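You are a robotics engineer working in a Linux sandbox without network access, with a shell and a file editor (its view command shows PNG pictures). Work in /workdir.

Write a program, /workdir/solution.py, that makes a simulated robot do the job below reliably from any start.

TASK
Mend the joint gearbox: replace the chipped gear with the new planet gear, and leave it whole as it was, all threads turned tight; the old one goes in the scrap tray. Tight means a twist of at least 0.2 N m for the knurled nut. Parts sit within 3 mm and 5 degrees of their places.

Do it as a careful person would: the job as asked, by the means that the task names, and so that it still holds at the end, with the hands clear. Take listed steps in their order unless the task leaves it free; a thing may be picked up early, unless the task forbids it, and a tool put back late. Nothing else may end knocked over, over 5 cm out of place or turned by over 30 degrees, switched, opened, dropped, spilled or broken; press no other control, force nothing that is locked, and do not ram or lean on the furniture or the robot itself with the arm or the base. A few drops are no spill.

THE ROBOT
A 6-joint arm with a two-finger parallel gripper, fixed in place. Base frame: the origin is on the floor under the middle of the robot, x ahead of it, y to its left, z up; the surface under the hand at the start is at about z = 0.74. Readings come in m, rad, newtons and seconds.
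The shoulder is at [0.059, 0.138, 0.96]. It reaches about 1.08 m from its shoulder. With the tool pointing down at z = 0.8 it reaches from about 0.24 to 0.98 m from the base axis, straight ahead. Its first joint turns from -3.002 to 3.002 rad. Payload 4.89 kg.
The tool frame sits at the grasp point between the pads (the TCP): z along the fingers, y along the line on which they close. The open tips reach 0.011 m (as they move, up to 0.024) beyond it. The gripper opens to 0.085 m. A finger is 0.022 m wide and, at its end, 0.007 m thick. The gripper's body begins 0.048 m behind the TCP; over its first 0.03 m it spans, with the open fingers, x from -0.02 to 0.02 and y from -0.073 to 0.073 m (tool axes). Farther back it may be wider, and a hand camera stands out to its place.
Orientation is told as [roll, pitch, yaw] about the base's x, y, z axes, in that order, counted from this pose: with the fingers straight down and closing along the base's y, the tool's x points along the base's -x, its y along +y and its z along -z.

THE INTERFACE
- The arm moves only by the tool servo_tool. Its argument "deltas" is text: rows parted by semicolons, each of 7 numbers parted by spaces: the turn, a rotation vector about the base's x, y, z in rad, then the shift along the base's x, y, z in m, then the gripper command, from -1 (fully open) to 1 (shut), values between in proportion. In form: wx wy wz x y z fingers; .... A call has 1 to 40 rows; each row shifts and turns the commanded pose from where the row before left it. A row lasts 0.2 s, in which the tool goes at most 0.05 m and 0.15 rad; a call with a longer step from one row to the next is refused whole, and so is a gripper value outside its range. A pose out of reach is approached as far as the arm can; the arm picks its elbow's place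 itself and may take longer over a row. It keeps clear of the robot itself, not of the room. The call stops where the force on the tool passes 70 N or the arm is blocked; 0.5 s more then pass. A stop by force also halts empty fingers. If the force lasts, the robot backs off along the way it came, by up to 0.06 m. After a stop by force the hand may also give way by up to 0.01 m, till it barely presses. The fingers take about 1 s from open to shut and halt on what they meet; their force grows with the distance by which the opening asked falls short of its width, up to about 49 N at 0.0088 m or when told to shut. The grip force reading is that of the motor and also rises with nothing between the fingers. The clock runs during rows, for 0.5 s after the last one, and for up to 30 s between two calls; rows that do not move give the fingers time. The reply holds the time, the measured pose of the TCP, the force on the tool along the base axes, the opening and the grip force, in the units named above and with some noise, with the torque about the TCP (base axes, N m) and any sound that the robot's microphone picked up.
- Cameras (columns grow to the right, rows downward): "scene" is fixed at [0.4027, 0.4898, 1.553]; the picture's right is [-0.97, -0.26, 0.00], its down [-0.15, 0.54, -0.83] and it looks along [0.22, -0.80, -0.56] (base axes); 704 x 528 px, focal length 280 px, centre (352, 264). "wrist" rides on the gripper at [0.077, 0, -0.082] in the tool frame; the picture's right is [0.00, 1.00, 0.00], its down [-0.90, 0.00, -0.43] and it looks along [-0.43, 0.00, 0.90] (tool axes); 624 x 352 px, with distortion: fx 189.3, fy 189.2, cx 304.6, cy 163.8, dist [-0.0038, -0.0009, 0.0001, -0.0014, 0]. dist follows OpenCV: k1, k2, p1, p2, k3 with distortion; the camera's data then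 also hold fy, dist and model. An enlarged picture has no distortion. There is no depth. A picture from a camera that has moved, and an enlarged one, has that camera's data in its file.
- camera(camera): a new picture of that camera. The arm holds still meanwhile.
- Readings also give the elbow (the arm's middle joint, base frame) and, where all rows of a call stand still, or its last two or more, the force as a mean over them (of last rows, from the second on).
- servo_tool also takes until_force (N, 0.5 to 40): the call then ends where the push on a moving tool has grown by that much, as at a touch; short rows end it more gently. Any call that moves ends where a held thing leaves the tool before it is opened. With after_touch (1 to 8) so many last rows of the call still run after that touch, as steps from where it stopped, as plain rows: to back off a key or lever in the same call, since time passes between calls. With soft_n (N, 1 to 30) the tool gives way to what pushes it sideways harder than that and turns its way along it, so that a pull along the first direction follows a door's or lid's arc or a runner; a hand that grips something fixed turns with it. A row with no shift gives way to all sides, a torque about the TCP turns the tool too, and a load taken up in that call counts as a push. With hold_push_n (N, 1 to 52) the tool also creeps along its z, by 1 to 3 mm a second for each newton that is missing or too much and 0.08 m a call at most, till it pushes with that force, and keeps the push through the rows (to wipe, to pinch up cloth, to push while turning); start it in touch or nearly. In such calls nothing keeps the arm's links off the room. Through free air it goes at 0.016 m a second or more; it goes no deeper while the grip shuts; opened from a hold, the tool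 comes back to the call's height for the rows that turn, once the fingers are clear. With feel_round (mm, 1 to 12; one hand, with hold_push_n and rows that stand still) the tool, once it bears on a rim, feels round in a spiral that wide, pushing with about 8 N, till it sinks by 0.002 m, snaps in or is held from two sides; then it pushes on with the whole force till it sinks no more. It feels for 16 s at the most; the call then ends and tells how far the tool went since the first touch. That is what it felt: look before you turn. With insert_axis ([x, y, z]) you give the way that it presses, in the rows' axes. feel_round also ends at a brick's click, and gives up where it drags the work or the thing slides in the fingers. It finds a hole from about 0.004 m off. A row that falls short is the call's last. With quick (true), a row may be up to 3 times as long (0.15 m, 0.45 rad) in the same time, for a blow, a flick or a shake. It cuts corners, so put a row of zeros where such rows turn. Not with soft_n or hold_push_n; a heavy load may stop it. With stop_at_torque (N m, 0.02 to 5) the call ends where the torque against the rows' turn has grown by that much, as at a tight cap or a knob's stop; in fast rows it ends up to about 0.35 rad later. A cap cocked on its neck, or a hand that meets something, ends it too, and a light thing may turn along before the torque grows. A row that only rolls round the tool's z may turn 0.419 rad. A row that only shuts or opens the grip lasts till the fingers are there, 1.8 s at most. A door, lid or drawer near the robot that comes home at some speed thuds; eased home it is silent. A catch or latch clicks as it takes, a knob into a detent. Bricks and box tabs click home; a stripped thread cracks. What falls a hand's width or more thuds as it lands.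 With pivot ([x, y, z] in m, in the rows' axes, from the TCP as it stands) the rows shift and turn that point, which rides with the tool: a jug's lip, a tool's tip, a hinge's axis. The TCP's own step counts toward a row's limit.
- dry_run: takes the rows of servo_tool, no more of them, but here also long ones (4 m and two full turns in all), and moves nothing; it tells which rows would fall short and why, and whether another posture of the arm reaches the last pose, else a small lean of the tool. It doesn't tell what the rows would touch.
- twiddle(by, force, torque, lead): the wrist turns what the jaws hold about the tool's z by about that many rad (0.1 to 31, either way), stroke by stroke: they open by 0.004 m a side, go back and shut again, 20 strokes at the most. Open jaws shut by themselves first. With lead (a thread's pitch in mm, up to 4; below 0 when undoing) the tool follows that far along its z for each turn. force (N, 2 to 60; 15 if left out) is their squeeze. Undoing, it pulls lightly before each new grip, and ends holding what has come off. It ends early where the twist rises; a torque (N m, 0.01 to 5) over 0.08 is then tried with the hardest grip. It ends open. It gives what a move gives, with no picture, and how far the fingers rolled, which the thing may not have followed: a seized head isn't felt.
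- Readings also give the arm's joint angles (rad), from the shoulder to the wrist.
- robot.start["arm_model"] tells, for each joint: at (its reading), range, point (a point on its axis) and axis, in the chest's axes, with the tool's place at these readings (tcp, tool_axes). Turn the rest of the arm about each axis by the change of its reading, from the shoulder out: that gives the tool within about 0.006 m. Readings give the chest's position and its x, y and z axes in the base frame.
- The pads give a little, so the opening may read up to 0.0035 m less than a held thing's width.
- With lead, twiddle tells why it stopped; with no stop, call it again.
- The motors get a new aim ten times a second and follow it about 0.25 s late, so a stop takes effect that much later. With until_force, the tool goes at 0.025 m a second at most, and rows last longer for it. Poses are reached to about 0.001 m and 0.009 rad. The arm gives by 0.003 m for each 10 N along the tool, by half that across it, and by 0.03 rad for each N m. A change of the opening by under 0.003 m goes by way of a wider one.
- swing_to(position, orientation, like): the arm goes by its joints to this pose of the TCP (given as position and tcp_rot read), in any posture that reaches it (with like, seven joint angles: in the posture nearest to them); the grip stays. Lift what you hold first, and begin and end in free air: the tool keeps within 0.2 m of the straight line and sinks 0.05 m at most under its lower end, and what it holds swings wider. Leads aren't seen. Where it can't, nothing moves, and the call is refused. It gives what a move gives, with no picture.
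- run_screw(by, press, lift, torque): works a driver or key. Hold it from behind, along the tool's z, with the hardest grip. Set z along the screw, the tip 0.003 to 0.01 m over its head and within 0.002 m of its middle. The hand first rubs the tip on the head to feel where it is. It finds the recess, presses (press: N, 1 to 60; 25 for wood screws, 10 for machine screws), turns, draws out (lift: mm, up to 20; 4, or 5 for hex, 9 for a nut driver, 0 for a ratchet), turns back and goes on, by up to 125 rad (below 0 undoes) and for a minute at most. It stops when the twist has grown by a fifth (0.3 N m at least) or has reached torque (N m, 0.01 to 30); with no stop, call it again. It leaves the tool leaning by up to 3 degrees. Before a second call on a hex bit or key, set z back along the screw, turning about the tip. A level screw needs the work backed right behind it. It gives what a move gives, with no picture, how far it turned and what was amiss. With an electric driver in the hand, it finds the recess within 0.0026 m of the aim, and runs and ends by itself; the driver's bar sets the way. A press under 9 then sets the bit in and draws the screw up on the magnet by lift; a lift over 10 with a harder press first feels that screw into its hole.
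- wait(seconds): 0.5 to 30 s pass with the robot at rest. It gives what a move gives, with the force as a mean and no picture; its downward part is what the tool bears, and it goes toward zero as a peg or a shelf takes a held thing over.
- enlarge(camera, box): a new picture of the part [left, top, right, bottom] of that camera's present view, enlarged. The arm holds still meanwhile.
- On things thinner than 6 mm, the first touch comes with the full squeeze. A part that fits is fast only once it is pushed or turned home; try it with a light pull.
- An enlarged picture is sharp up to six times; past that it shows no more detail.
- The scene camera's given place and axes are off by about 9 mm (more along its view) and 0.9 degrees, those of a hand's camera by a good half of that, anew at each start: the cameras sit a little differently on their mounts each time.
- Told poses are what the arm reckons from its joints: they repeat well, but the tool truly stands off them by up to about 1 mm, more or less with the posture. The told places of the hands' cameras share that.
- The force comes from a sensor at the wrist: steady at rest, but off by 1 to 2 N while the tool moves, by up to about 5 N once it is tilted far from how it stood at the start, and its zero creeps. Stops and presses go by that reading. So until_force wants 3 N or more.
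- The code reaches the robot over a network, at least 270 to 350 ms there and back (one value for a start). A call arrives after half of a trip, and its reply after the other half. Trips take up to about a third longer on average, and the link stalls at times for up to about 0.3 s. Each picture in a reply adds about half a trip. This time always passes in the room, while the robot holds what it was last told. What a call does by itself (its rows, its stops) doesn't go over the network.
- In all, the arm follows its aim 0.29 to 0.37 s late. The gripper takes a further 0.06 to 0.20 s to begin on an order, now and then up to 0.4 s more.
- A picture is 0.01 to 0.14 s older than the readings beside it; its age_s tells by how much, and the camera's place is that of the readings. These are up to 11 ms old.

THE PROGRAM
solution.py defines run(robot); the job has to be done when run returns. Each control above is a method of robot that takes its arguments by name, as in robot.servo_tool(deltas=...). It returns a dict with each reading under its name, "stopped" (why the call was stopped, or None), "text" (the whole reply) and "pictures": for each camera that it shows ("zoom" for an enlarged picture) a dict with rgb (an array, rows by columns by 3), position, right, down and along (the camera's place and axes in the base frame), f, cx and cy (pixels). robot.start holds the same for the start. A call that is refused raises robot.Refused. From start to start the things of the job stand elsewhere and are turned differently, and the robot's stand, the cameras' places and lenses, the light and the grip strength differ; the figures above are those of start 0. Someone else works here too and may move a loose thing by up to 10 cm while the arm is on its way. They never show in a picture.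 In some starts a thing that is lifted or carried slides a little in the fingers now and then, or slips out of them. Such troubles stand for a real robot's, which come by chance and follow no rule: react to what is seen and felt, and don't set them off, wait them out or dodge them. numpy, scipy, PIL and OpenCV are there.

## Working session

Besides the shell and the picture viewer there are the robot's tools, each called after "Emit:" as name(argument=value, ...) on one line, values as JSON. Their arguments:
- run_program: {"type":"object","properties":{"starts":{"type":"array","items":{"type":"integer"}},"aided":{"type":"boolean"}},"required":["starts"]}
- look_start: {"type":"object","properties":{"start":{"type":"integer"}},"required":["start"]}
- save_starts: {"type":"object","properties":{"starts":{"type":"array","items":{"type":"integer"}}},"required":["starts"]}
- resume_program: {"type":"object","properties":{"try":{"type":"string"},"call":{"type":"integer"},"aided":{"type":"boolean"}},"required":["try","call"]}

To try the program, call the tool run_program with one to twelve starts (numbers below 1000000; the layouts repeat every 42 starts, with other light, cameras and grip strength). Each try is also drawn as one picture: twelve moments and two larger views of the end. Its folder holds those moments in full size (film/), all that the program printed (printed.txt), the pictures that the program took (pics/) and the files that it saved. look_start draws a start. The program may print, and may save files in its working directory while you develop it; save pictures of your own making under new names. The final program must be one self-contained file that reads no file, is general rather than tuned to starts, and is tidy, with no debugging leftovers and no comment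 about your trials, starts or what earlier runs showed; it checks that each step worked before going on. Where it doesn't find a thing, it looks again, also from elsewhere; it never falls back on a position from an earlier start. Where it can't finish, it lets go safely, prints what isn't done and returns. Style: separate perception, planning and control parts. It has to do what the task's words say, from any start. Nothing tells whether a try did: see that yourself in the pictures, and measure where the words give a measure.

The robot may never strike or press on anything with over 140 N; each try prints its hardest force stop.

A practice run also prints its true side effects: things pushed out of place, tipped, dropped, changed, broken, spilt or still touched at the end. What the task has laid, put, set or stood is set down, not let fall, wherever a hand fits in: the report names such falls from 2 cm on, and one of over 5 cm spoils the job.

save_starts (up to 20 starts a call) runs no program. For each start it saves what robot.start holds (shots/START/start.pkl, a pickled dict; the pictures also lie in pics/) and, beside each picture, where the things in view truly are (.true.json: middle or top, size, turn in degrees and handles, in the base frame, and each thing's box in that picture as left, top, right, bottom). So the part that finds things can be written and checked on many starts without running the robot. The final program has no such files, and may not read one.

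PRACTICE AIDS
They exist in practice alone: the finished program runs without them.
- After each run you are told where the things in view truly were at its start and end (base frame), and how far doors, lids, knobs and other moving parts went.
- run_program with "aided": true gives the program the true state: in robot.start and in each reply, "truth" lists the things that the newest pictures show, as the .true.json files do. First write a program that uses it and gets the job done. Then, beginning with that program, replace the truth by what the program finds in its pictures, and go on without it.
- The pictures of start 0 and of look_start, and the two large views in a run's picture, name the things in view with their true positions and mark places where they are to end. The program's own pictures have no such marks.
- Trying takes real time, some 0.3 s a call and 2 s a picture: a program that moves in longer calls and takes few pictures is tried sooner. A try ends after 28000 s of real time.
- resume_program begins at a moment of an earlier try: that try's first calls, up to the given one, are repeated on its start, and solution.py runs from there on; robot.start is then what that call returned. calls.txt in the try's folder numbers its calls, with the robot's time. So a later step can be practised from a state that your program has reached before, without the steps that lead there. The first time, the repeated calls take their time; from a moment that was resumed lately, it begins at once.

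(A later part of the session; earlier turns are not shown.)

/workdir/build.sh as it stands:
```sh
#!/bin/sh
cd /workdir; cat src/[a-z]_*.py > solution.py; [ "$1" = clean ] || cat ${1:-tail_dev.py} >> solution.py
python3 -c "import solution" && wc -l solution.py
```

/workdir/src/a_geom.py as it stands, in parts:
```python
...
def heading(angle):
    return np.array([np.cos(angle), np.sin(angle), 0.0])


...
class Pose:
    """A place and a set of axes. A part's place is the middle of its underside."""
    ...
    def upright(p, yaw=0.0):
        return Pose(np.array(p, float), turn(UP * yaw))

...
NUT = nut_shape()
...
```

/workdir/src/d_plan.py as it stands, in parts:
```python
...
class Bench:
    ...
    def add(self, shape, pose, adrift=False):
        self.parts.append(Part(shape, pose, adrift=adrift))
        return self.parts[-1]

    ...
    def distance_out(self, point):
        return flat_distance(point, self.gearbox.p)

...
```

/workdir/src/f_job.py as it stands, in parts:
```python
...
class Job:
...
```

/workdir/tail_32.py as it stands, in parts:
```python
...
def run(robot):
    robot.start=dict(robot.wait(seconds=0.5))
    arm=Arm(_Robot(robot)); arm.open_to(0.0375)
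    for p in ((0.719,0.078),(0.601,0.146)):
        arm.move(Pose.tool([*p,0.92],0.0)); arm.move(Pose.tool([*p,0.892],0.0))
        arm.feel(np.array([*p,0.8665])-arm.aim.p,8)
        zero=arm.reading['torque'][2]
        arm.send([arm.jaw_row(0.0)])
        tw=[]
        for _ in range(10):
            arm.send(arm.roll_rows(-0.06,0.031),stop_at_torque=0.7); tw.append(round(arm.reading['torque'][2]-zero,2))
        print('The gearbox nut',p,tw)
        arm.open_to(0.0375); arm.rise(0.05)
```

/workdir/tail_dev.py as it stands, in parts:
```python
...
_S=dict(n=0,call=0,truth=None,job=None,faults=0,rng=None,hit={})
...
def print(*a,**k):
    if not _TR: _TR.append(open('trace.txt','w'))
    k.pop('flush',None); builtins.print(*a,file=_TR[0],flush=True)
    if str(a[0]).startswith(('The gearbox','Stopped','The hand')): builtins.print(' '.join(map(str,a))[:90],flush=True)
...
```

Emit:
resume_program(try="026_start32", call=465, aided=true)

```text
start 32: the program crashed; ended at 1078 s after 1 calls; force stops 0; side effects: none; picture: runs/029_start32/film.png
truly, at the start (base frame, m): sun gear middle [0.64, 0.077, 0.809], turned -90.0 degrees; planet gear middle [0.764, -0.019, 0.751], turned 69.0 degrees; planet gear middle [0.658, 0.046, 0.809], turned -75.0 degrees; planet gear middle [0.658, 0.109, 0.809], turned -75.0 degrees; ring gear middle [0.64, 0.077, 0.831], turned -90.0 degrees; bearing cover middle [0.657, 0.077, 0.843], turned -90.0 degrees; knurled nut middle [0.719, 0.077, 0.848], turned -90.0 degrees; knurled nut middle [0.6, 0.146, 0.848], turned -90.0 degrees; knurled nut middle [0.6, 0.009, 0.848], turned -90.0 degrees; chipped gear middle [0.604, 0.076, 0.809], turned -75.0 degrees; scrap top [0.635, -0.228, 0.744], turned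 -90.0 degrees
truly, at the end (base frame, m): sun gear middle [0.64, 0.077, 0.809], turned -90.0 degrees; planet gear middle [0.604, 0.077, 0.809], turned 75.0 degrees; planet gear middle [0.658, 0.046, 0.809], turned -75.0 degrees; planet gear middle [0.658, 0.109, 0.809], turned -75.0 degrees; ring gear middle [0.64, 0.077, 0.831], turned -90.0 degrees; bearing cover middle [0.656, 0.077, 0.843], turned -90.0 degrees; knurled nut middle [0.719, 0.078, 0.848], turned 120.0 degrees; knurled nut middle [0.601, 0.146, 0.848], turned -174.0 degrees; knurled nut middle [0.601, 0.009, 0.848], turned -157.0 degrees; chipped gear middle [0.635, -0.229, 0.755], turned -75.0 degrees; scrap top [0.635, -0.228, 0.744], turned -90.0 degrees
Traceback (most recent call last):
  File "solution.py", line 1720, in run
    arm=Arm(_Robot(robot)); arm.open_to(0.0375)
            ~~~~~~^^^^^^^
  File "solution.py", line 1657, in __init__
    _S['rng']=np.random.default_rng(int(np.asarray(r.start['pictures']['wrist']['rgb']).sum())%100003)
                                                   ~~~~~~~~~~~~~~~~~~~^^^^^^^^^
KeyError: 'wrist'
```

```bash
cd /workdir && sed -i "s/    robot.start=dict(robot.wait(seconds=0.5))$/    robot.start=dict(robot.wait(seconds=0.5)); robot.start['pictures']=robot.camera(camera='wrist')['pictures']/" tail_32.py && ./build.sh tail_32.py
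```

```text
1730 solution.py
```

Emit:
resume_program(try="026_start32", call=465, aided=true)

```text
start 32: the program ran to its end; ended at 1135 s after 35 calls; force stops 0; side effects: none; picture: runs/030_start32/film.png
truly, at the start (base frame, m): sun gear middle [0.64, 0.077, 0.809], turned -90.0 degrees; planet gear middle [0.764, -0.019, 0.751], turned 69.0 degrees; planet gear middle [0.658, 0.046, 0.809], turned -75.0 degrees; planet gear middle [0.658, 0.109, 0.809], turned -75.0 degrees; ring gear middle [0.64, 0.077, 0.831], turned -90.0 degrees; bearing cover middle [0.657, 0.077, 0.843], turned -90.0 degrees; knurled nut middle [0.719, 0.077, 0.848], turned -90.0 degrees; knurled nut middle [0.6, 0.146, 0.848], turned -90.0 degrees; knurled nut middle [0.6, 0.009, 0.848], turned -90.0 degrees; chipped gear middle [0.604, 0.076, 0.809], turned -75.0 degrees; scrap top [0.635, -0.228, 0.744], turned -90.0 degrees
truly, at the end (base frame, m): planet gear middle [0.604, 0.077, 0.809], turned 75.0 degrees; planet gear middle [0.658, 0.109, 0.809], turned -75.0 degrees; ring gear middle [0.64, 0.077, 0.831], turned -90.0 degrees; bearing cover middle [0.656, 0.077, 0.843], turned -90.0 degrees; knurled nut middle [0.719, 0.077, 0.848], turned 117.0 degrees; knurled nut middle [0.6, 0.146, 0.848], turned -177.0 degrees; knurled nut middle [0.601, 0.009, 0.848], turned -157.0 degrees; chipped gear middle [0.635, -0.229, 0.755], turned -75.0 degrees; scrap top [0.635, -0.228, 0.744], turned -90.0 degrees; leaflet middle [0.935, 0.181, 0.873], turned -92.0 degrees; scrap tray middle [0.635, -0.228, 0.755], turned -90.0 degrees
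The gearbox nut (0.719, 0.078) [0.35, 0.29, 0.16, 0.2, 0.09, 0.5, 0.48, 0.49, 0.41, 0.34]
The gearbox nut (0.601, 0.146) [0.22, 0.23, 0.35, 0.19, 0.53, 0.4, 0.36, 0.32, 0.33, 0.16]
```

```bash
cd /workdir && cp tail_dev.py tail_mv.py && cat >> tail_mv.py <<'EOF'

_inst=Job.install
_MOVED=set()
def _inst2(self,part):
    rng=_S['rng']
    if id(part) not in _MOVED and (part.shape is not NUT or rng.random()<0.34):
        for _ in range(50):
            p=part.pose.p+heading(rng.uniform(0,6.28))*rng.uniform(0.06,0.1)
            if self.bench.distance_out(p)>0.12+part.shape.radius and p[0]<self.bench.gearbox.p[0]+0.02 and p[1]<self.bench.gearbox.p[1]+0.3:
                print('MOVED',part.shape.name,part.pose.p*1000,p*1000); part.pose=Pose.upright(p,part.pose.yaw+rng.uniform(-0.5,0.5)); break
    _MOVED.add(id(part))
    _inst(self,part)
Job.install=_inst2
EOF
./build.sh tail_mv.py
```

```text
1729 solution.py
```

Emit:
run_program(starts=[38,32,16,41,9,35], aided=true)

```text
start 38: the program ran to its end; ended at 1057 s after 464 calls; force stops 0; side effects: none; picture: runs/031_start38/film.png
truly, at the start (base frame, m): sun gear middle [0.74, 0.127, 0.809], turned -90.0 degrees; planet gear middle [0.789, -0.03, 0.751], turned -78.0 degrees; planet gear middle [0.758, 0.159, 0.809], turned -75.0 degrees; ring gear middle [0.74, 0.127, 0.831], turned -90.0 degrees; bearing cover middle [0.757, 0.127, 0.843], turned -90.0 degrees; knurled nut middle [0.819, 0.127, 0.848], turned -90.0 degrees; knurled nut middle [0.7, 0.196, 0.848], turned -90.0 degrees; knurled nut middle [0.7, 0.059, 0.848], turned -90.0 degrees; chipped gear middle [0.704, 0.126, 0.809], turned -75.0 degrees; scrap top [0.735, -0.178, 0.744], turned -90.0 degrees
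truly, at the end (base frame, m): sun gear middle [0.74, 0.127, 0.809], turned -90.0 degrees; planet gear middle [0.704, 0.128, 0.809], turned -75.0 degrees; planet gear middle [0.758, 0.096, 0.809], turned -75.0 degrees; planet gear middle [0.758, 0.159, 0.809], turned -75.0 degrees; ring gear middle [0.74, 0.128, 0.831], turned -90.0 degrees; bearing cover middle [0.757, 0.128, 0.843], turned -90.0 degrees; knurled nut middle [0.819, 0.128, 0.848], turned -168.0 degrees; knurled nut middle [0.7, 0.196, 0.848], turned -179.0 degrees; knurled nut middle [0.7, 0.059, 0.848], turned -167.0 degrees; chipped gear middle [0.735, -0.178, 0.755], turned -74.0 degrees; scrap top [0.735, -0.178, 0.744], turned -90.0 degrees; leaflet middle [0.991, 0.144, 0.873], turned -86.0 degrees
The gearbox is mended.

start 32: the program ran to its end; ended at 965 s after 411 calls; force stops 0; side effects: none; picture: runs/031_start32/film.png
truly, at the start (base frame, m): sun gear middle [0.64, 0.077, 0.809], turned -90.0 degrees; planet gear middle [0.764, -0.019, 0.751], turned 69.0 degrees; planet gear middle [0.658, 0.046, 0.809], turned -75.0 degrees; planet gear middle [0.658, 0.109, 0.809], turned -75.0 degrees; ring gear middle [0.64, 0.077, 0.831], turned -90.0 degrees; bearing cover middle [0.657, 0.077, 0.843], turned -90.0 degrees; knurled nut middle [0.719, 0.077, 0.848], turned -90.0 degrees; knurled nut middle [0.6, 0.146, 0.848], turned -90.0 degrees; knurled nut middle [0.6, 0.009, 0.848], turned -90.0 degrees; chipped gear middle [0.604, 0.076, 0.809], turned -75.0 degrees; scrap top [0.635, -0.228, 0.744], turned -90.0 degrees
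truly, at the end (base frame, m): sun gear middle [0.64, 0.077, 0.809], turned -90.0 degrees; planet gear middle [0.604, 0.077, 0.809], turned 75.0 degrees; planet gear middle [0.658, 0.046, 0.809], turned -75.0 degrees; planet gear middle [0.658, 0.109, 0.809], turned -75.0 degrees; ring gear middle [0.64, 0.077, 0.831], turned -90.0 degrees; bearing cover middle [0.658, 0.077, 0.843], turned -90.0 degrees; knurled nut middle [0.719, 0.078, 0.848], turned 173.0 degrees; knurled nut middle [0.6, 0.146, 0.848], turned -174.0 degrees; knurled nut middle [0.601, 0.009, 0.848], turned -160.0 degrees; chipped gear middle [0.635, -0.228, 0.755], turned -74.0 degrees; scrap top [0.635, -0.228, 0.744], turned -90.0 degrees
The gearbox is mended.

start 16: the program ran to its end; ended at 1032 s after 450 calls; force stops 0; side effects: none; picture: runs/031_start16/film.png
truly, at the start (base frame, m): sun gear middle [0.79, 0.227, 0.809], turned -90.0 degrees; planet gear middle [0.583, 0.279, 0.751], turned 90.0 degrees; ring gear middle [0.79, 0.228, 0.831], turned -90.0 degrees; bearing cover middle [0.807, 0.227, 0.843], turned -90.0 degrees; knurled nut middle [0.869, 0.227, 0.848], turned -90.0 degrees; knurled nut middle [0.75, 0.296, 0.848], turned -90.0 degrees; knurled nut middle [0.75, 0.159, 0.848], turned -90.0 degrees; chipped gear middle [0.754, 0.226, 0.809], turned -75.0 degrees; scrap top [0.638, 0.128, 0.744], turned -14.0 degrees; scrap tray middle [0.638, 0.128, 0.755], turned -14.0 degrees
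truly, at the end (base frame, m): sun gear middle [0.79, 0.227, 0.809], turned -90.0 degrees; planet gear middle [0.754, 0.228, 0.809], turned 75.0 degrees; planet gear middle [0.808, 0.196, 0.809], turned -75.0 degrees; planet gear middle [0.808, 0.259, 0.809], turned -75.0 degrees; ring gear middle [0.79, 0.228, 0.831], turned -90.0 degrees; bearing cover middle [0.808, 0.228, 0.843], turned -90.0 degrees; knurled nut middle [0.869, 0.227, 0.848], turned -176.0 degrees; knurled nut middle [0.75, 0.296, 0.848], turned 180.0 degrees; knurled nut middle [0.75, 0.159, 0.848], turned -171.0 degrees; chipped gear middle [0.638, 0.127, 0.755], turned -74.0 degrees; scrap top [0.638, 0.128, 0.744], turned -14.0 degrees; scrap tray middle [0.638, 0.128, 0.755], turned -14.0 degrees; leaflet middle [1.022, 0.232, 0.873], turned -87.0 degrees
The gearbox is mended.

start 41: the program ran to its end; ended at 1020 s after 440 calls; force stops 0; side effects: none; picture: runs/031_start41/film.png
truly, at the start (base frame, m): sun gear middle [0.79, 0.177, 0.809], turned -90.0 degrees; planet gear middle [0.748, 0.312, 0.751], turned -58.0 degrees; ring gear middle [0.79, 0.178, 0.831], turned -90.0 degrees; bearing cover middle [0.807, 0.177, 0.843], turned -90.0 degrees; knurled nut middle [0.869, 0.177, 0.848], turned -90.0 degrees; knurled nut middle [0.75, 0.246, 0.848], turned -90.0 degrees; knurled nut middle [0.75, 0.109, 0.848], turned -90.0 degrees; chipped gear middle [0.754, 0.176, 0.809], turned -75.0 degrees; scrap top [0.722, -0.019, 0.744], turned 152.0 degrees; scrap tray middle [0.722, -0.019, 0.755], turned 152.0 degrees
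truly, at the end (base frame, m): sun gear middle [0.79, 0.177, 0.809], turned -90.0 degrees; planet gear middle [0.754, 0.177, 0.809], turned -15.0 degrees; planet gear middle [0.808, 0.146, 0.809], turned -75.0 degrees; planet gear middle [0.808, 0.209, 0.809], turned -75.0 degrees; ring gear middle [0.79, 0.178, 0.831], turned -90.0 degrees; bearing cover middle [0.808, 0.177, 0.843], turned -90.0 degrees; knurled nut middle [0.869, 0.178, 0.848], turned -173.0 degrees; knurled nut middle [0.75, 0.246, 0.848], turned -178.0 degrees; knurled nut middle [0.751, 0.109, 0.848], turned -167.0 degrees; chipped gear middle [0.722, -0.02, 0.755], turned -74.0 degrees; scrap top [0.722, -0.019, 0.744], turned 152.0 degrees; scrap tray middle [0.722, -0.019, 0.755], turned 152.0 degrees
The gearbox is mended.

start 9: the program ran to its end; ended at 1002 s after 430 calls; force stops 0; side effects: none; picture: runs/031_start9/film.png
truly, at the start (base frame, m): sun gear middle [0.69, 0.127, 0.809], turned -90.0 degrees; planet gear middle [0.581, -0.157, 0.751], turned 177.0 degrees; planet gear middle [0.708, 0.159, 0.809], turned -75.0 degrees; ring gear middle [0.69, 0.128, 0.831], turned -90.0 degrees; bearing cover middle [0.707, 0.127, 0.843], turned -90.0 degrees; knurled nut middle [0.769, 0.127, 0.848], turned -90.0 degrees; knurled nut middle [0.65, 0.196, 0.848], turned -90.0 degrees; knurled nut middle [0.65, 0.059, 0.848], turned -90.0 degrees; chipped gear middle [0.654, 0.126, 0.809], turned -75.0 degrees; scrap top [0.769, -0.026, 0.744], turned -153.0 degrees
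truly, at the end (base frame, m): sun gear middle [0.69, 0.127, 0.809], turned -90.0 degrees; planet gear middle [0.654, 0.127, 0.809], turned 166.0 degrees; planet gear middle [0.708, 0.096, 0.809], turned -75.0 degrees; planet gear middle [0.708, 0.159, 0.809], turned -75.0 degrees; ring gear middle [0.69, 0.127, 0.831], turned -90.0 degrees; bearing cover middle [0.708, 0.127, 0.843], turned -90.0 degrees; knurled nut middle [0.769, 0.127, 0.848], turned -170.0 degrees; knurled nut middle [0.651, 0.196, 0.848], turned -177.0 degrees; knurled nut middle [0.651, 0.059, 0.848], turned -162.0 degrees; chipped gear middle [0.769, -0.027, 0.755], turned -74.0 degrees; scrap top [0.769, -0.026, 0.744], turned -153.0 degrees; scrap tray middle [0.769, -0.026, 0.755], turned -153.0 degrees
The gearbox is mended.

start 35: the program ran to its end; ended at 1063 s after 444 calls; force stops 0; side effects: none; picture: runs/031_start35/film.png
truly, at the start (base frame, m): sun gear middle [0.64, 0.077, 0.809], turned -90.0 degrees; planet gear middle [0.684, -0.119, 0.751], turned 103.0 degrees; planet gear middle [0.658, 0.109, 0.809], turned -75.0 degrees; ring gear middle [0.64, 0.077, 0.831], turned -90.0 degrees; bearing cover middle [0.657, 0.077, 0.843], turned -90.0 degrees; knurled nut middle [0.719, 0.077, 0.848], turned -90.0 degrees; knurled nut middle [0.6, 0.146, 0.848], turned -90.0 degrees; knurled nut middle [0.6, 0.009, 0.848], turned -90.0 degrees; chipped gear middle [0.604, 0.076, 0.809], turned -75.0 degrees; scrap top [0.484, -0.085, 0.744], turned -47.0 degrees; scrap tray middle [0.484, -0.085, 0.755], turned -47.0 degrees
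truly, at the end (base frame, m): sun gear middle [0.64, 0.077, 0.809], turned -90.0 degrees; planet gear middle [0.604, 0.077, 0.809], turned 105.0 degrees; planet gear middle [0.658, 0.046, 0.809], turned -75.0 degrees; planet gear middle [0.658, 0.109, 0.809], turned -75.0 degrees; ring gear middle [0.64, 0.077, 0.831], turned -90.0 degrees; bearing cover middle [0.658, 0.077, 0.843], turned -90.0 degrees; knurled nut middle [0.719, 0.077, 0.848], turned -160.0 degrees; knurled nut middle [0.6, 0.146, 0.848], turned -170.0 degrees; knurled nut middle [0.6, 0.009, 0.848], turned -160.0 degrees; chipped gear middle [0.484, -0.086, 0.755], turned -75.0 degrees; scrap top [0.484, -0.085, 0.744], turned -47.0 degrees; scrap tray middle [0.484, -0.085, 0.755], turned -47.0 degrees
The gearbox is mended.
```

```bash
cd /workdir && for d in runs/031_*; do echo "== $d"; grep -h "MOVED\|fit_fallen\|^The " $d/trace.txt | cut -c1-150; done; ./build.sh clean; cp solution.py final_v3.py; diff final_v2.py solution.py; awk 'length>120' solution.py | wc -l; python3 -m pyflakes solution.py 2>&1 | head; grep -n -i "truth\|_FAULT\|pickle\|open(\|start [0-9]\|trial\b" solution.py
```

```text
== runs/031_start16
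MOVED planet gear [583.5 279.6 739.7] [599.4 357.3 739.7]
   L33 fit_fallen planet gear [583.5 278.9 741. ] y-0.2 t[-0.1 -0.2] S0.85 d [-1.   0.3  1.2] TRUE [583. 279.] z0.74 y90.0 t0 cpu7
MOVED ring gear [591.  435.6 739.8] [495.  461.3 739.8]
   L41 fit_fallen ring gear [592.  435.6 740.6] y0.0 t[ 0.  -0.2] S0.91 d [-0.  -0.9  0.8] TRUE [592. 435.] z0.74 y-90.0 t0 cpu10
MOVED bearing cover [ 779.3 -100.3  739.8] [692.7 -85.9 739.8]
   L48 fit_fallen bearing cover [ 779.1 -100.2  739.8] y0.2 t[0.4 0.1] S0.91 d [ 0.  -7.7  0. ] TRUE [ 796. -100.] z0.74 y-90.0 t0 cpu10
   L59 fit_fallen knurled nut [773.6 327.5 740.3] y-167.8 t[ 0.3 -0.1] S0.93 d [-1.3  0.   0.5] TRUE [773. 328.] z0.74 y-138.0 t0 cpu3
MOVED knurled nut [762.9  54.9 739.8] [702.1  64.8 739.8]
   L68 fit_fallen knurled nut [763.   55.1 739.9] y-156.8 t[0.1 0.4] S0.94 d [-0.8 -0.3  0.1] TRUE [763.  55.] z0.74 y-127.0 t0 cpu4
The gearbox is mended.
== runs/031_start32
MOVED ring gear [440.9 -22.2 740.1] [ 431.6 -103.7  740.1]
   L37 fit_fallen ring gear [441.7 -22.5 740.9] y0.1 t[ 0.1 -0. ] S0.87 d [-0.9 -0.3  0.8] TRUE [442. -23.] z0.74 y-90.0 t0 cpu10
MOVED bearing cover [436.3 169.1 740.1] [416.4  95.7 740.1]
   L44 fit_fallen bearing cover [436.8 168.8 739.1] y0.2 t[-0.3  0.3] S0.88 d [ 0.2 -1.  -0.9] TRUE [454. 169.] z0.74 y-90.0 t0 cpu9
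The gearbox is mended.
== runs/031_start35
MOVED planet gear [ 685.4 -119.4  740.1] [ 647.7 -202.5  740.1]
   L33 fit_fallen planet gear [ 683.9 -119.   741.2] y13.6 t[0.1 0.2] S0.92 d [ 2.6 -2.5  1.1] TRUE [ 684. -119.] z0.74 y103.0 t0 cpu7
MOVED ring gear [580.  365.2 740.1] [557.3 300.4 740.1]
   L41 fit_fallen ring gear [580.6 365.3 741. ] y0.0 t[ 0.1 -0.2] S0.90 d [0.2 0.2 0.8] TRUE [581. 365.] z0.74 y-90.0 t0 cpu10
MOVED bearing cover [443.7 185.8 740.1] [376.4 210.2 740.1]
   L48 fit_fallen bearing cover [443.8 185.2 740.1] y0.2 t[-0.1 -0. ] S0.87 d [-0.1 -0.7 -0. ] TRUE [461. 185.] z0.74 y-90.0 t0 cpu9
MOVED knurled nut [572.3 233.1 740.1] [590.8 330.2 740.1]
   L59 fit_fallen knurled nut [571.4 233.3 740.2] y-176.7 t[-0.  -0.4] S0.94 d [-1.4 -0.3  0.1] TRUE [572. 233.] z0.74 y-127.0 t0 cpu4
MOVED knurled nut [ 619.6 -182.3  740.1] [ 549.2 -152.5  740.1]
   L67 fit_fallen knurled nut [ 619.3 -182.9  740.4] y-144.4 t[-0.1  0.5] S0.96 d [-1.8  0.   0.3] TRUE [ 619. -183.] z0.74 y-115.0 t0 cpu4
The gearbox is mended.
== runs/031_start38
MOVED planet gear [790.3 -29.8 739.9] [694.3  -9.  739.9]
   L33 fit_fallen planet gear [788.8 -29.6 741.1] y-17.5 t[0.2 0.2] S0.94 d [ 1.8 -3.3  1.1] TRUE [789. -30.] z0.74 y-78.0 t0 cpu7
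MOVED ring gear [547.6 156.  740. ] [517.7  84.1 740. ]
   L41 fit_fallen ring gear [548.3 156.1 740.7] y-0.0 t[0.1 0. ] S0.92 d [-0.9 -0.4  0.8] TRUE [549. 156.] z0.74 y-90.0 t0 cpu10
The ring gear: it slipped out of the fingers.
   L45 fit_fallen ring gear [548.4 156.  740.9] y-0.0 t[0.1 0. ] S0.91 d [-0.7 -0.7  0.9] TRUE [549. 156.] z0.74 y-90.0 t0 cpu9
The ring gear: the fingers did not close on it.
   L50 fit_fallen ring gear [476.5 148.5 740.8] y1.5 t[ 0.1 -0. ] S0.91 d [-1.5 -0.2  0.8] TRUE [477. 149.] z0.74 y-89.0 t0 cpu8
MOVED bearing cover [632.1 432.3 740. ] [572.9 409.6 740. ]
   L57 fit_fallen bearing cover [633.5 431.8 741.5] y0.2 t[-1.2  0.5] S0.75 d [3.4 0.  1.5] TRUE [649. 432.] z0.74 y-90.0 t0 cpu8
MOVED knurled nut [755.7 320.1 740. ] [750.4 381.9 740. ]
   L64 fit_fallen knurled nut [756.7 319.9 740. ] y-134.9 t[-0.  -0.2] S0.94 d [-2.3 -0.6  0.1] TRUE [757. 320.] z0.74 y-125.0 t0 cpu3
The gearbox is mended.
== runs/031_start41
MOVED planet gear [748.1 312.4 740.7] [706.8 373.3 740.7]
   L33 fit_fallen planet gear [747.8 311.5 741.4] y2.4 t[ 0.1 -0.1] S0.97 d [2.1 1.3 0.6] TRUE [748. 312.] z0.74 y-58.0 t0 cpu8
MOVED ring gear [569.6 217.4 740.8] [520.4 283.6 740.8]
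   L41 fit_fallen ring gear [570.4 217.7 742.1] y0.2 t[ 0.1 -0.2] S0.95 d [-0.8  0.1  1.3] TRUE [571. 218.] z0.74 y-90.0 t0 cpu11
MOVED bearing cover [658.1 437.6 740.8] [713.1 461.7 740.8]
   L48 fit_fallen bearing cover [657.4 437.3 741.4] y-0.2 t[0.6 0.7] S0.83 d [-1.5 -2.3  0.6] TRUE [675. 438.] z0.74 y-90.0 t0 cpu9
MOVED knurled nut [ 829.8 -122.7  740.8] [ 758.7 -154.8  740.8]
   L55 fit_fallen knurled nut [ 829.7 -122.2  740.6] y-159.8 t[-0.1 -0.2] S0.90 d [-1.1  0.  -0.2] TRUE [ 830. -122.] z0.74 y-130.0 t0 cpu3
MOVED knurled nut [650.3 284.6 740.8] [718.3 317.6 740.8]
   L63 fit_fallen knurled nut [650.2 284.5 740.2] y-165.9 t[0.1 0. ] S0.88 d [-0.7 -1.8 -0.6] TRUE [650. 285.] z0.74 y-136.0 t0 cpu3
The gearbox is mended.
== runs/031_start9
MOVED planet gear [ 580.9 -156.6  740.5] [511.7 -91.1 740.5]
   L35 fit_fallen planet gear [ 581.1 -156.6  742. ] y-3.2 t[-0.1 -0.1] S0.91 d [ 0.7 -4.8  1.5] TRUE [ 581. -157.] z0.74 y177.0 t0 cpu7
MOVED ring gear [510.5  55.  740.5] [428.7  34.  740.5]
   L43 fit_fallen ring gear [511.1  54.8 741.7] y-0.2 t[ 0.1 -0.1] S0.94 d [-1.1 -0.7  1.2] TRUE [512.  55.] z0.74 y-90.0 t0 cpu10
MOVED bearing cover [494.7 235.3 740.5] [439.7 166.1 740.5]
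   L50 fit_fallen bearing cover [495.  235.2 740.6] y-0.1 t[-0.3  0.8] S0.87 d [-0.4  0.8  0.1] TRUE [512. 236.] z0.74 y-90.0 t0 cpu9
MOVED knurled nut [705.8 311.7 740.5] [641.9 378.9 740.5]
   L57 fit_fallen knurled nut [705.6 312.  740.6] y-154.5 t[ 0.  -0.2] S0.94 d [-1.9 -2.   0.1] TRUE [706. 312.] z0.74 y-125.0 t0 cpu3
The gearbox is mended.
1629 solution.py
504a505,511
> def fit_anywhere(view, shape, guess, reach):
>     """A part that stands upright within a wide `reach` of the guess, searched for patch by patch."""
>     line = np.linspace(-reach, reach, 7)
>     shifts = [np.array([x, y, 0]) for x, y in product(line, line) if np.hypot(x, y) < 1.1 * reach]
>     return best_fit(fit_standing(view, shape, guess.shifted(shift), reach / 6, np.pi) for shift in shifts)
> 
> 
702a710,715
> def places_nearby(bench, part, view):
>     """Where a large part's outline shows near its last place; among other things it makes no blob of its own."""
>     fit = fit_anywhere(view, part.shape, Pose.upright(at_height(part.pose.p, bench.level)), 0.105)
>     return [fit.pose.p] if fit.support > 0.45 else []
> 
> 
1312a1326,1327
>             if not part.shape.waist:
>                 yield from places_nearby(bench, part, view)
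0
python3.13: No module named pyflakes
466:        trial = posed(values)
467:        return np.concatenate([np.sum((view.project(trial.apply(edges.points)) - targets) * edges.normals, 1)
559:    def misses(trial):
560:        error, pose = trial[:6] * leeway[:6], hub.shifted(trial[6:] * leeway[6:])
565:        values = least_squares(lambda trial: np.concatenate([*misses(trial), 0.1 * trial]), values).x
```

Emit:
run_program(starts=[80,101,117,130,149,166,183,196,215,232,251,262])

```text
start 80: the program ran to its end; ended at 906 s after 384 calls; force stops 0; side effects: none; picture: runs/032_start80/film.png
truly, at the start (base frame, m): sun gear middle [0.74, 0.127, 0.809], turned -90.0 degrees; planet gear middle [0.789, -0.03, 0.751], turned -78.0 degrees; planet gear middle [0.758, 0.159, 0.809], turned -75.0 degrees; ring gear middle [0.74, 0.127, 0.831], turned -90.0 degrees; bearing cover middle [0.757, 0.127, 0.843], turned -90.0 degrees; knurled nut middle [0.7, 0.196, 0.848], turned -90.0 degrees; knurled nut middle [0.7, 0.059, 0.848], turned -90.0 degrees; chipped gear middle [0.704, 0.126, 0.809], turned -75.0 degrees; scrap top [0.735, -0.178, 0.744], turned -90.0 degrees; suction cup middle [0.72, 0.612, 0.757], turned -90.0 degrees
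truly, at the end (base frame, m): sun gear middle [0.74, 0.127, 0.809], turned -90.0 degrees; planet gear middle [0.704, 0.128, 0.809], turned -75.0 degrees; planet gear middle [0.758, 0.096, 0.809], turned -75.0 degrees; planet gear middle [0.758, 0.159, 0.809], turned -75.0 degrees; ring gear middle [0.74, 0.128, 0.831], turned -90.0 degrees; bearing cover middle [0.758, 0.128, 0.843], turned -90.0 degrees; knurled nut middle [0.819, 0.128, 0.848], turned -167.0 degrees; knurled nut middle [0.701, 0.196, 0.848], turned -179.0 degrees; knurled nut middle [0.7, 0.059, 0.848], turned -164.0 degrees; chipped gear middle [0.734, -0.179, 0.755], turned -74.0 degrees; scrap top [0.735, -0.178, 0.744], turned -90.0 degrees; leaflet middle [0.991, 0.144, 0.873], turned -86.0 degrees
The gearbox is mended.

start 101: the program ran to its end; ended at 938 s after 416 calls; force stops 0; side effects: none; picture: runs/032_start101/film.png
truly, at the start (base frame, m): sun gear middle [0.69, 0.077, 0.809], turned -90.0 degrees; planet gear middle [0.572, 0.052, 0.751], turned -172.0 degrees; ring gear middle [0.69, 0.077, 0.831], turned -90.0 degrees; bearing cover middle [0.707, 0.077, 0.843], turned -90.0 degrees; knurled nut middle [0.769, 0.077, 0.848], turned -90.0 degrees; knurled nut middle [0.65, 0.146, 0.848], turned -90.0 degrees; knurled nut middle [0.65, 0.009, 0.848], turned -90.0 degrees; chipped gear middle [0.654, 0.076, 0.809], turned -75.0 degrees; scrap top [0.606, -0.095, 0.744], turned 23.0 degrees; suction cup middle [0.67, 0.562, 0.757], turned -90.0 degrees
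truly, at the end (base frame, m): sun gear middle [0.69, 0.077, 0.809], turned -90.0 degrees; planet gear middle [0.654, 0.077, 0.809], turned -136.0 degrees; planet gear middle [0.708, 0.046, 0.809], turned -75.0 degrees; planet gear middle [0.708, 0.109, 0.809], turned -75.0 degrees; ring gear middle [0.69, 0.078, 0.831], turned -90.0 degrees; bearing cover middle [0.707, 0.078, 0.843], turned -90.0 degrees; knurled nut middle [0.769, 0.077, 0.848], turned -164.0 degrees; knurled nut middle [0.651, 0.146, 0.848], turned -172.0 degrees; knurled nut middle [0.65, 0.009, 0.848], turned -157.0 degrees; chipped gear middle [0.606, -0.096, 0.755], turned -74.0 degrees; scrap top [0.606, -0.095, 0.744], turned 23.0 degrees; scrap tray middle [0.606, -0.095, 0.755], turned 23.0 degrees
The planet gear: it sits badly in the fingers.
The gearbox is mended.

start 117: the program ran to its end; ended at 910 s after 381 calls; force stops 0; side effects: none; picture: runs/032_start117/film.png
truly, at the start (base frame, m): sun gear middle [0.64, 0.127, 0.809], turned -90.0 degrees; planet gear middle [0.435, 0.092, 0.751], turned 129.0 degrees; planet gear middle [0.658, 0.096, 0.809], turned -75.0 degrees; planet gear middle [0.658, 0.159, 0.809], turned -75.0 degrees; ring gear middle [0.64, 0.128, 0.831], turned -90.0 degrees; bearing cover middle [0.657, 0.127, 0.843], turned -90.0 degrees; knurled nut middle [0.719, 0.127, 0.848], turned -90.0 degrees; knurled nut middle [0.6, 0.196, 0.848], turned -90.0 degrees; knurled nut middle [0.6, 0.059, 0.848], turned -90.0 degrees; chipped gear middle [0.604, 0.126, 0.809], turned -75.0 degrees; scrap top [0.694, -0.03, 0.744], turned -29.0 degrees
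truly, at the end (base frame, m): sun gear middle [0.64, 0.127, 0.809], turned -90.0 degrees; planet gear middle [0.604, 0.128, 0.809], turned 136.0 degrees; planet gear middle [0.658, 0.097, 0.809], turned -74.0 degrees; planet gear middle [0.658, 0.159, 0.809], turned -75.0 degrees; ring gear middle [0.64, 0.128, 0.831], turned -90.0 degrees; bearing cover middle [0.658, 0.128, 0.843], turned -90.0 degrees; knurled nut middle [0.719, 0.128, 0.848], turned -172.0 degrees; knurled nut middle [0.601, 0.196, 0.848], turned -180.0 degrees; knurled nut middle [0.601, 0.059, 0.848], turned -163.0 degrees; chipped gear middle [0.695, -0.03, 0.755], turned -74.0 degrees; scrap top [0.694, -0.03, 0.744], turned -29.0 degrees; scrap tray middle [0.694, -0.03, 0.755], turned -29.0 degrees
The gearbox is mended.

start 130: the program ran to its end; ended at 898 s after 389 calls; force stops 0; side effects: none; picture: runs/032_start130/film.png
truly, at the start (base frame, m): sun gear middle [0.69, 0.277, 0.809], turned -90.0 degrees; planet gear middle [0.734, 0.415, 0.751], turned -134.0 degrees; planet gear middle [0.708, 0.246, 0.809], turned -75.0 degrees; planet gear middle [0.708, 0.309, 0.809], turned -75.0 degrees; ring gear middle [0.69, 0.278, 0.831], turned -90.0 degrees; bearing cover middle [0.707, 0.277, 0.843], turned -90.0 degrees; knurled nut middle [0.769, 0.277, 0.848], turned -90.0 degrees; knurled nut middle [0.65, 0.346, 0.848], turned -90.0 degrees; knurled nut middle [0.65, 0.209, 0.848], turned -90.0 degrees; chipped gear middle [0.654, 0.276, 0.809], turned -75.0 degrees; scrap top [0.637, 0.037, 0.744], turned -54.0 degrees; scrap tray middle [0.637, 0.037, 0.755], turned -54.0 degrees
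truly, at the end (base frame, m): sun gear middle [0.69, 0.277, 0.809], turned -90.0 degrees; planet gear middle [0.654, 0.277, 0.809], turned -135.0 degrees; planet gear middle [0.708, 0.246, 0.809], turned -75.0 degrees; planet gear middle [0.708, 0.309, 0.809], turned -75.0 degrees; ring gear middle [0.69, 0.277, 0.831], turned -90.0 degrees; bearing cover middle [0.707, 0.278, 0.843], turned -90.0 degrees; knurled nut middle [0.769, 0.277, 0.848], turned -179.0 degrees; knurled nut middle [0.65, 0.346, 0.848], turned 165.0 degrees; knurled nut middle [0.651, 0.209, 0.848], turned 180.0 degrees; chipped gear middle [0.637, 0.036, 0.755], turned -73.0 degrees; scrap top [0.637, 0.037, 0.744], turned -54.0 degrees; scrap tray middle [0.637, 0.037, 0.755], turned -54.0 degrees
The gearbox is mended.

start 149: the program ran to its end; ended at 906 s after 385 calls; force stops 0; side effects: none; picture: runs/032_start149/film.png
truly, at the start (base frame, m): sun gear middle [0.79, 0.227, 0.809], turned -90.0 degrees; planet gear middle [0.839, 0.039, 0.751], turned -30.0 degrees; planet gear middle [0.808, 0.259, 0.809], turned -75.0 degrees; ring gear middle [0.79, 0.227, 0.831], turned -90.0 degrees; bearing cover middle [0.807, 0.227, 0.843], turned -90.0 degrees; knurled nut middle [0.869, 0.227, 0.848], turned -90.0 degrees; knurled nut middle [0.75, 0.296, 0.848], turned -90.0 degrees; knurled nut middle [0.75, 0.159, 0.848], turned -90.0 degrees; chipped gear middle [0.754, 0.226, 0.809], turned -75.0 degrees; scrap top [0.785, -0.078, 0.744], turned -90.0 degrees
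truly, at the end (base frame, m): sun gear middle [0.79, 0.227, 0.809], turned -90.0 degrees; planet gear middle [0.754, 0.228, 0.809], turned -15.0 degrees; planet gear middle [0.808, 0.196, 0.809], turned -75.0 degrees; planet gear middle [0.808, 0.259, 0.809], turned -75.0 degrees; ring gear middle [0.79, 0.228, 0.831], turned -90.0 degrees; bearing cover middle [0.808, 0.228, 0.843], turned -90.0 degrees; knurled nut middle [0.869, 0.227, 0.848], turned -177.0 degrees; knurled nut middle [0.75, 0.296, 0.848], turned 177.0 degrees; knurled nut middle [0.75, 0.159, 0.848], turned -172.0 degrees; chipped gear middle [0.786, -0.079, 0.755], turned -74.0 degrees; scrap top [0.785, -0.077, 0.744], turned -90.0 degrees; leaflet middle [1.048, 0.241, 0.873], turned -98.0 degrees
The gearbox is mended.

start 166: the program ran to its end; ended at 908 s after 397 calls; force stops 0; side effects: none; picture: runs/032_start166/film.png
truly, at the start (base frame, m): planet gear middle [0.716, -0.085, 0.751], turned -156.0 degrees; planet gear middle [0.758, 0.109, 0.809], turned -75.0 degrees; ring gear middle [0.74, 0.077, 0.831], turned -90.0 degrees; bearing cover middle [0.757, 0.077, 0.843], turned -90.0 degrees; knurled nut middle [0.819, 0.077, 0.848], turned -90.0 degrees; knurled nut middle [0.7, 0.146, 0.848], turned -90.0 degrees; knurled nut middle [0.7, 0.009, 0.848], turned -90.0 degrees; chipped gear middle [0.704, 0.076, 0.809], turned -75.0 degrees; scrap top [0.735, -0.228, 0.744], turned -90.0 degrees
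truly, at the end (base frame, m): sun gear middle [0.74, 0.077, 0.809], turned -90.0 degrees; planet gear middle [0.704, 0.078, 0.809], turned -165.0 degrees; planet gear middle [0.758, 0.046, 0.809], turned -75.0 degrees; planet gear middle [0.758, 0.109, 0.809], turned -75.0 degrees; ring gear middle [0.74, 0.078, 0.831], turned -90.0 degrees; bearing cover middle [0.757, 0.078, 0.843], turned -90.0 degrees; knurled nut middle [0.819, 0.078, 0.848], turned 180.0 degrees; knurled nut middle [0.701, 0.146, 0.848], turned -174.0 degrees; knurled nut middle [0.701, 0.009, 0.848], turned -157.0 degrees; chipped gear middle [0.735, -0.229, 0.755], turned -75.0 degrees; scrap top [0.735, -0.228, 0.744], turned -90.0 degrees
The gearbox is mended.

start 183: the program ran to its end; ended at 894 s after 385 calls; force stops 0; side effects: none; picture: runs/032_start183/film.png
truly, at the start (base frame, m): sun gear middle [0.74, 0.177, 0.809], turned -90.0 degrees; planet gear middle [0.724, 0.053, 0.751], turned -114.0 degrees; planet gear middle [0.758, 0.209, 0.809], turned -75.0 degrees; ring gear middle [0.74, 0.178, 0.831], turned -90.0 degrees; bearing cover middle [0.757, 0.177, 0.843], turned -90.0 degrees; knurled nut middle [0.819, 0.177, 0.848], turned -90.0 degrees; knurled nut middle [0.7, 0.246, 0.848], turned -90.0 degrees; knurled nut middle [0.7, 0.109, 0.848], turned -90.0 degrees; chipped gear middle [0.704, 0.176, 0.809], turned -75.0 degrees; scrap top [0.735, -0.127, 0.744], turned -90.0 degrees
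truly, at the end (base frame, m): sun gear middle [0.74, 0.177, 0.809], turned -88.0 degrees; planet gear middle [0.704, 0.177, 0.809], turned 163.0 degrees; planet gear middle [0.758, 0.146, 0.809], turned -76.0 degrees; planet gear middle [0.758, 0.209, 0.809], turned -76.0 degrees; ring gear middle [0.74, 0.177, 0.831], turned -90.0 degrees; bearing cover middle [0.757, 0.177, 0.843], turned -90.0 degrees; knurled nut middle [0.819, 0.178, 0.848], turned -176.0 degrees; knurled nut middle [0.701, 0.246, 0.848], turned 177.0 degrees; knurled nut middle [0.7, 0.109, 0.848], turned -168.0 degrees; chipped gear middle [0.735, -0.128, 0.755], turned -71.0 degrees; scrap top [0.735, -0.128, 0.744], turned -90.0 degrees; leaflet middle [0.983, 0.277, 0.873], turned -93.0 degrees
The gearbox is mended.

start 196: the program ran to its end; ended at 908 s after 388 calls; force stops 0; side effects: none; picture: runs/032_start196/film.png
truly, at the start (base frame, m): sun gear middle [0.64, 0.277, 0.809], turned -90.0 degrees; planet gear middle [0.531, 0.338, 0.751], turned 53.0 degrees; planet gear middle [0.658, 0.246, 0.809], turned -75.0 degrees; planet gear middle [0.658, 0.309, 0.809], turned -75.0 degrees; ring gear middle [0.64, 0.278, 0.831], turned -90.0 degrees; bearing cover middle [0.657, 0.277, 0.843], turned -90.0 degrees; knurled nut middle [0.719, 0.277, 0.848], turned -90.0 degrees; knurled nut middle [0.6, 0.346, 0.848], turned -90.0 degrees; knurled nut middle [0.6, 0.209, 0.848], turned -90.0 degrees; chipped gear middle [0.604, 0.276, 0.809], turned -75.0 degrees; scrap top [0.628, 0.131, 0.744], turned -68.0 degrees
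truly, at the end (base frame, m): sun gear middle [0.64, 0.277, 0.809], turned -90.0 degrees; planet gear middle [0.604, 0.278, 0.809], turned 76.0 degrees; planet gear middle [0.658, 0.246, 0.809], turned -75.0 degrees; planet gear middle [0.658, 0.309, 0.809], turned -75.0 degrees; ring gear middle [0.64, 0.277, 0.831], turned -90.0 degrees; bearing cover middle [0.658, 0.277, 0.843], turned -90.0 degrees; knurled nut middle [0.719, 0.277, 0.848], turned 180.0 degrees; knurled nut middle [0.6, 0.346, 0.848], turned 164.0 degrees; knurled nut middle [0.601, 0.209, 0.848], turned 180.0 degrees; chipped gear middle [0.628, 0.13, 0.755], turned -75.0 degrees; scrap top [0.628, 0.131, 0.744], turned -68.0 degrees; scrap tray middle [0.628, 0.131, 0.755], turned -68.0 degrees; leaflet middle [0.86, 0.331, 0.873], turned -93.0 degrees
The gearbox is mended.

start 215: the program ran to its end; ended at 887 s after 382 calls; force stops 0; side effects: none; picture: runs/032_start215/film.png
truly, at the start (base frame, m): sun gear middle [0.64, 0.277, 0.809], turned -90.0 degrees; planet gear middle [0.692, 0.458, 0.751], turned 150.0 degrees; planet gear middle [0.658, 0.309, 0.809], turned -75.0 degrees; ring gear middle [0.64, 0.277, 0.831], turned -90.0 degrees; bearing cover middle [0.657, 0.277, 0.843], turned -90.0 degrees; knurled nut middle [0.719, 0.277, 0.848], turned -90.0 degrees; knurled nut middle [0.6, 0.346, 0.848], turned -90.0 degrees; knurled nut middle [0.6, 0.209, 0.848], turned -90.0 degrees; chipped gear middle [0.604, 0.276, 0.809], turned -75.0 degrees; scrap top [0.594, 0.104, 0.744], turned 152.0 degrees
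truly, at the end (base frame, m): sun gear middle [0.64, 0.277, 0.809], turned -90.0 degrees; planet gear middle [0.604, 0.277, 0.809], turned 166.0 degrees; planet gear middle [0.658, 0.246, 0.809], turned -75.0 degrees; planet gear middle [0.658, 0.309, 0.809], turned -75.0 degrees; ring gear middle [0.64, 0.278, 0.831], turned -90.0 degrees; bearing cover middle [0.658, 0.278, 0.843], turned -90.0 degrees; knurled nut middle [0.719, 0.278, 0.848], turned 178.0 degrees; knurled nut middle [0.6, 0.346, 0.848], turned 163.0 degrees; knurled nut middle [0.6, 0.209, 0.848], turned 179.0 degrees; chipped gear middle [0.595, 0.103, 0.755], turned -74.0 degrees; scrap top [0.594, 0.104, 0.744], turned 152.0 degrees; scrap tray middle [0.594, 0.104, 0.755], turned 152.0 degrees
The gearbox is mended.

start 232: the program ran to its end; ended at 887 s after 386 calls; force stops 0; side effects: none; picture: runs/032_start232/film.png
truly, at the start (base frame, m): sun gear middle [0.64, 0.227, 0.809], turned -90.0 degrees; planet gear middle [0.658, 0.259, 0.809], turned -75.0 degrees; ring gear middle [0.64, 0.228, 0.831], turned -90.0 degrees; bearing cover middle [0.657, 0.227, 0.843], turned -90.0 degrees; knurled nut middle [0.719, 0.227, 0.848], turned -90.0 degrees; knurled nut middle [0.6, 0.296, 0.848], turned -90.0 degrees; knurled nut middle [0.6, 0.159, 0.848], turned -90.0 degrees; chipped gear middle [0.604, 0.226, 0.809], turned -75.0 degrees; scrap top [0.635, -0.078, 0.744], turned -90.0 degrees
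truly, at the end (base frame, m): sun gear middle [0.64, 0.227, 0.809], turned -90.0 degrees; planet gear middle [0.604, 0.227, 0.809], turned -135.0 degrees; planet gear middle [0.658, 0.196, 0.809], turned -75.0 degrees; planet gear middle [0.658, 0.259, 0.809], turned -75.0 degrees; ring gear middle [0.64, 0.228, 0.831], turned -90.0 degrees; bearing cover middle [0.658, 0.227, 0.843], turned -90.0 degrees; knurled nut middle [0.719, 0.227, 0.848], turned -179.0 degrees; knurled nut middle [0.601, 0.296, 0.848], turned -180.0 degrees; knurled nut middle [0.6, 0.159, 0.848], turned -172.0 degrees; chipped gear middle [0.635, -0.078, 0.755], turned -74.0 degrees; scrap top [0.635, -0.078, 0.744], turned -90.0 degrees
The gearbox is mended.

start 251: the program ran to its end; ended at 882 s after 379 calls; force stops 0; side effects: none; picture: runs/032_start251/film.png
truly, at the start (base frame, m): sun gear middle [0.79, 0.177, 0.809], turned -90.0 degrees; planet gear middle [0.748, 0.312, 0.751], turned -58.0 degrees; planet gear middle [0.808, 0.209, 0.809], turned -75.0 degrees; ring gear middle [0.79, 0.178, 0.831], turned -90.0 degrees; bearing cover middle [0.807, 0.177, 0.843], turned -90.0 degrees; knurled nut middle [0.869, 0.177, 0.848], turned -90.0 degrees; knurled nut middle [0.75, 0.246, 0.848], turned -90.0 degrees; knurled nut middle [0.75, 0.109, 0.848], turned -90.0 degrees; chipped gear middle [0.754, 0.176, 0.809], turned -75.0 degrees; scrap top [0.722, -0.019, 0.744], turned 152.0 degrees
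truly, at the end (base frame, m): sun gear middle [0.79, 0.177, 0.809], turned -90.0 degrees; planet gear middle [0.754, 0.178, 0.809], turned -15.0 degrees; planet gear middle [0.808, 0.146, 0.809], turned -75.0 degrees; planet gear middle [0.808, 0.209, 0.809], turned -75.0 degrees; ring gear middle [0.79, 0.178, 0.831], turned -90.0 degrees; bearing cover middle [0.808, 0.178, 0.843], turned -90.0 degrees; knurled nut middle [0.869, 0.178, 0.848], turned -175.0 degrees; knurled nut middle [0.751, 0.246, 0.848], turned 179.0 degrees; knurled nut middle [0.75, 0.109, 0.848], turned -167.0 degrees; chipped gear middle [0.722, -0.02, 0.755], turned -75.0 degrees; scrap top [0.722, -0.019, 0.744], turned 152.0 degrees; scrap tray middle [0.722, -0.019, 0.755], turned 152.0 degrees
The gearbox is mended.

start 262: the program ran to its end; ended at 954 s after 401 calls; force stops 0; side effects: none; picture: runs/032_start262/film.png
truly, at the start (base frame, m): sun gear middle [0.79, 0.227, 0.809], turned -90.0 degrees; planet gear middle [0.683, 0.17, 0.751], turned -34.0 degrees; planet gear middle [0.808, 0.196, 0.809], turned -75.0 degrees; planet gear middle [0.808, 0.259, 0.809], turned -75.0 degrees; ring gear middle [0.79, 0.227, 0.831], turned -90.0 degrees; bearing cover middle [0.807, 0.227, 0.843], turned -90.0 degrees; knurled nut middle [0.869, 0.227, 0.848], turned -90.0 degrees; knurled nut middle [0.75, 0.296, 0.848], turned -90.0 degrees; knurled nut middle [0.75, 0.159, 0.848], turned -90.0 degrees; chipped gear middle [0.754, 0.226, 0.809], turned -75.0 degrees; scrap top [0.785, -0.078, 0.744], turned -90.0 degrees
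truly, at the end (base frame, m): sun gear middle [0.79, 0.227, 0.809], turned -90.0 degrees; planet gear middle [0.754, 0.227, 0.809], turned -45.0 degrees; planet gear middle [0.808, 0.196, 0.809], turned -75.0 degrees; planet gear middle [0.808, 0.259, 0.809], turned -75.0 degrees; ring gear middle [0.79, 0.227, 0.831], turned -90.0 degrees; bearing cover middle [0.807, 0.227, 0.843], turned -90.0 degrees; knurled nut middle [0.869, 0.227, 0.848], turned 180.0 degrees; knurled nut middle [0.751, 0.296, 0.848], turned 174.0 degrees; knurled nut middle [0.751, 0.159, 0.848], turned -174.0 degrees; chipped gear middle [0.786, -0.079, 0.755], turned -74.0 degrees; scrap top [0.785, -0.078, 0.744], turned -90.0 degrees
The bearing cover: it slipped out of the fingers.
The gearbox is mended.
```

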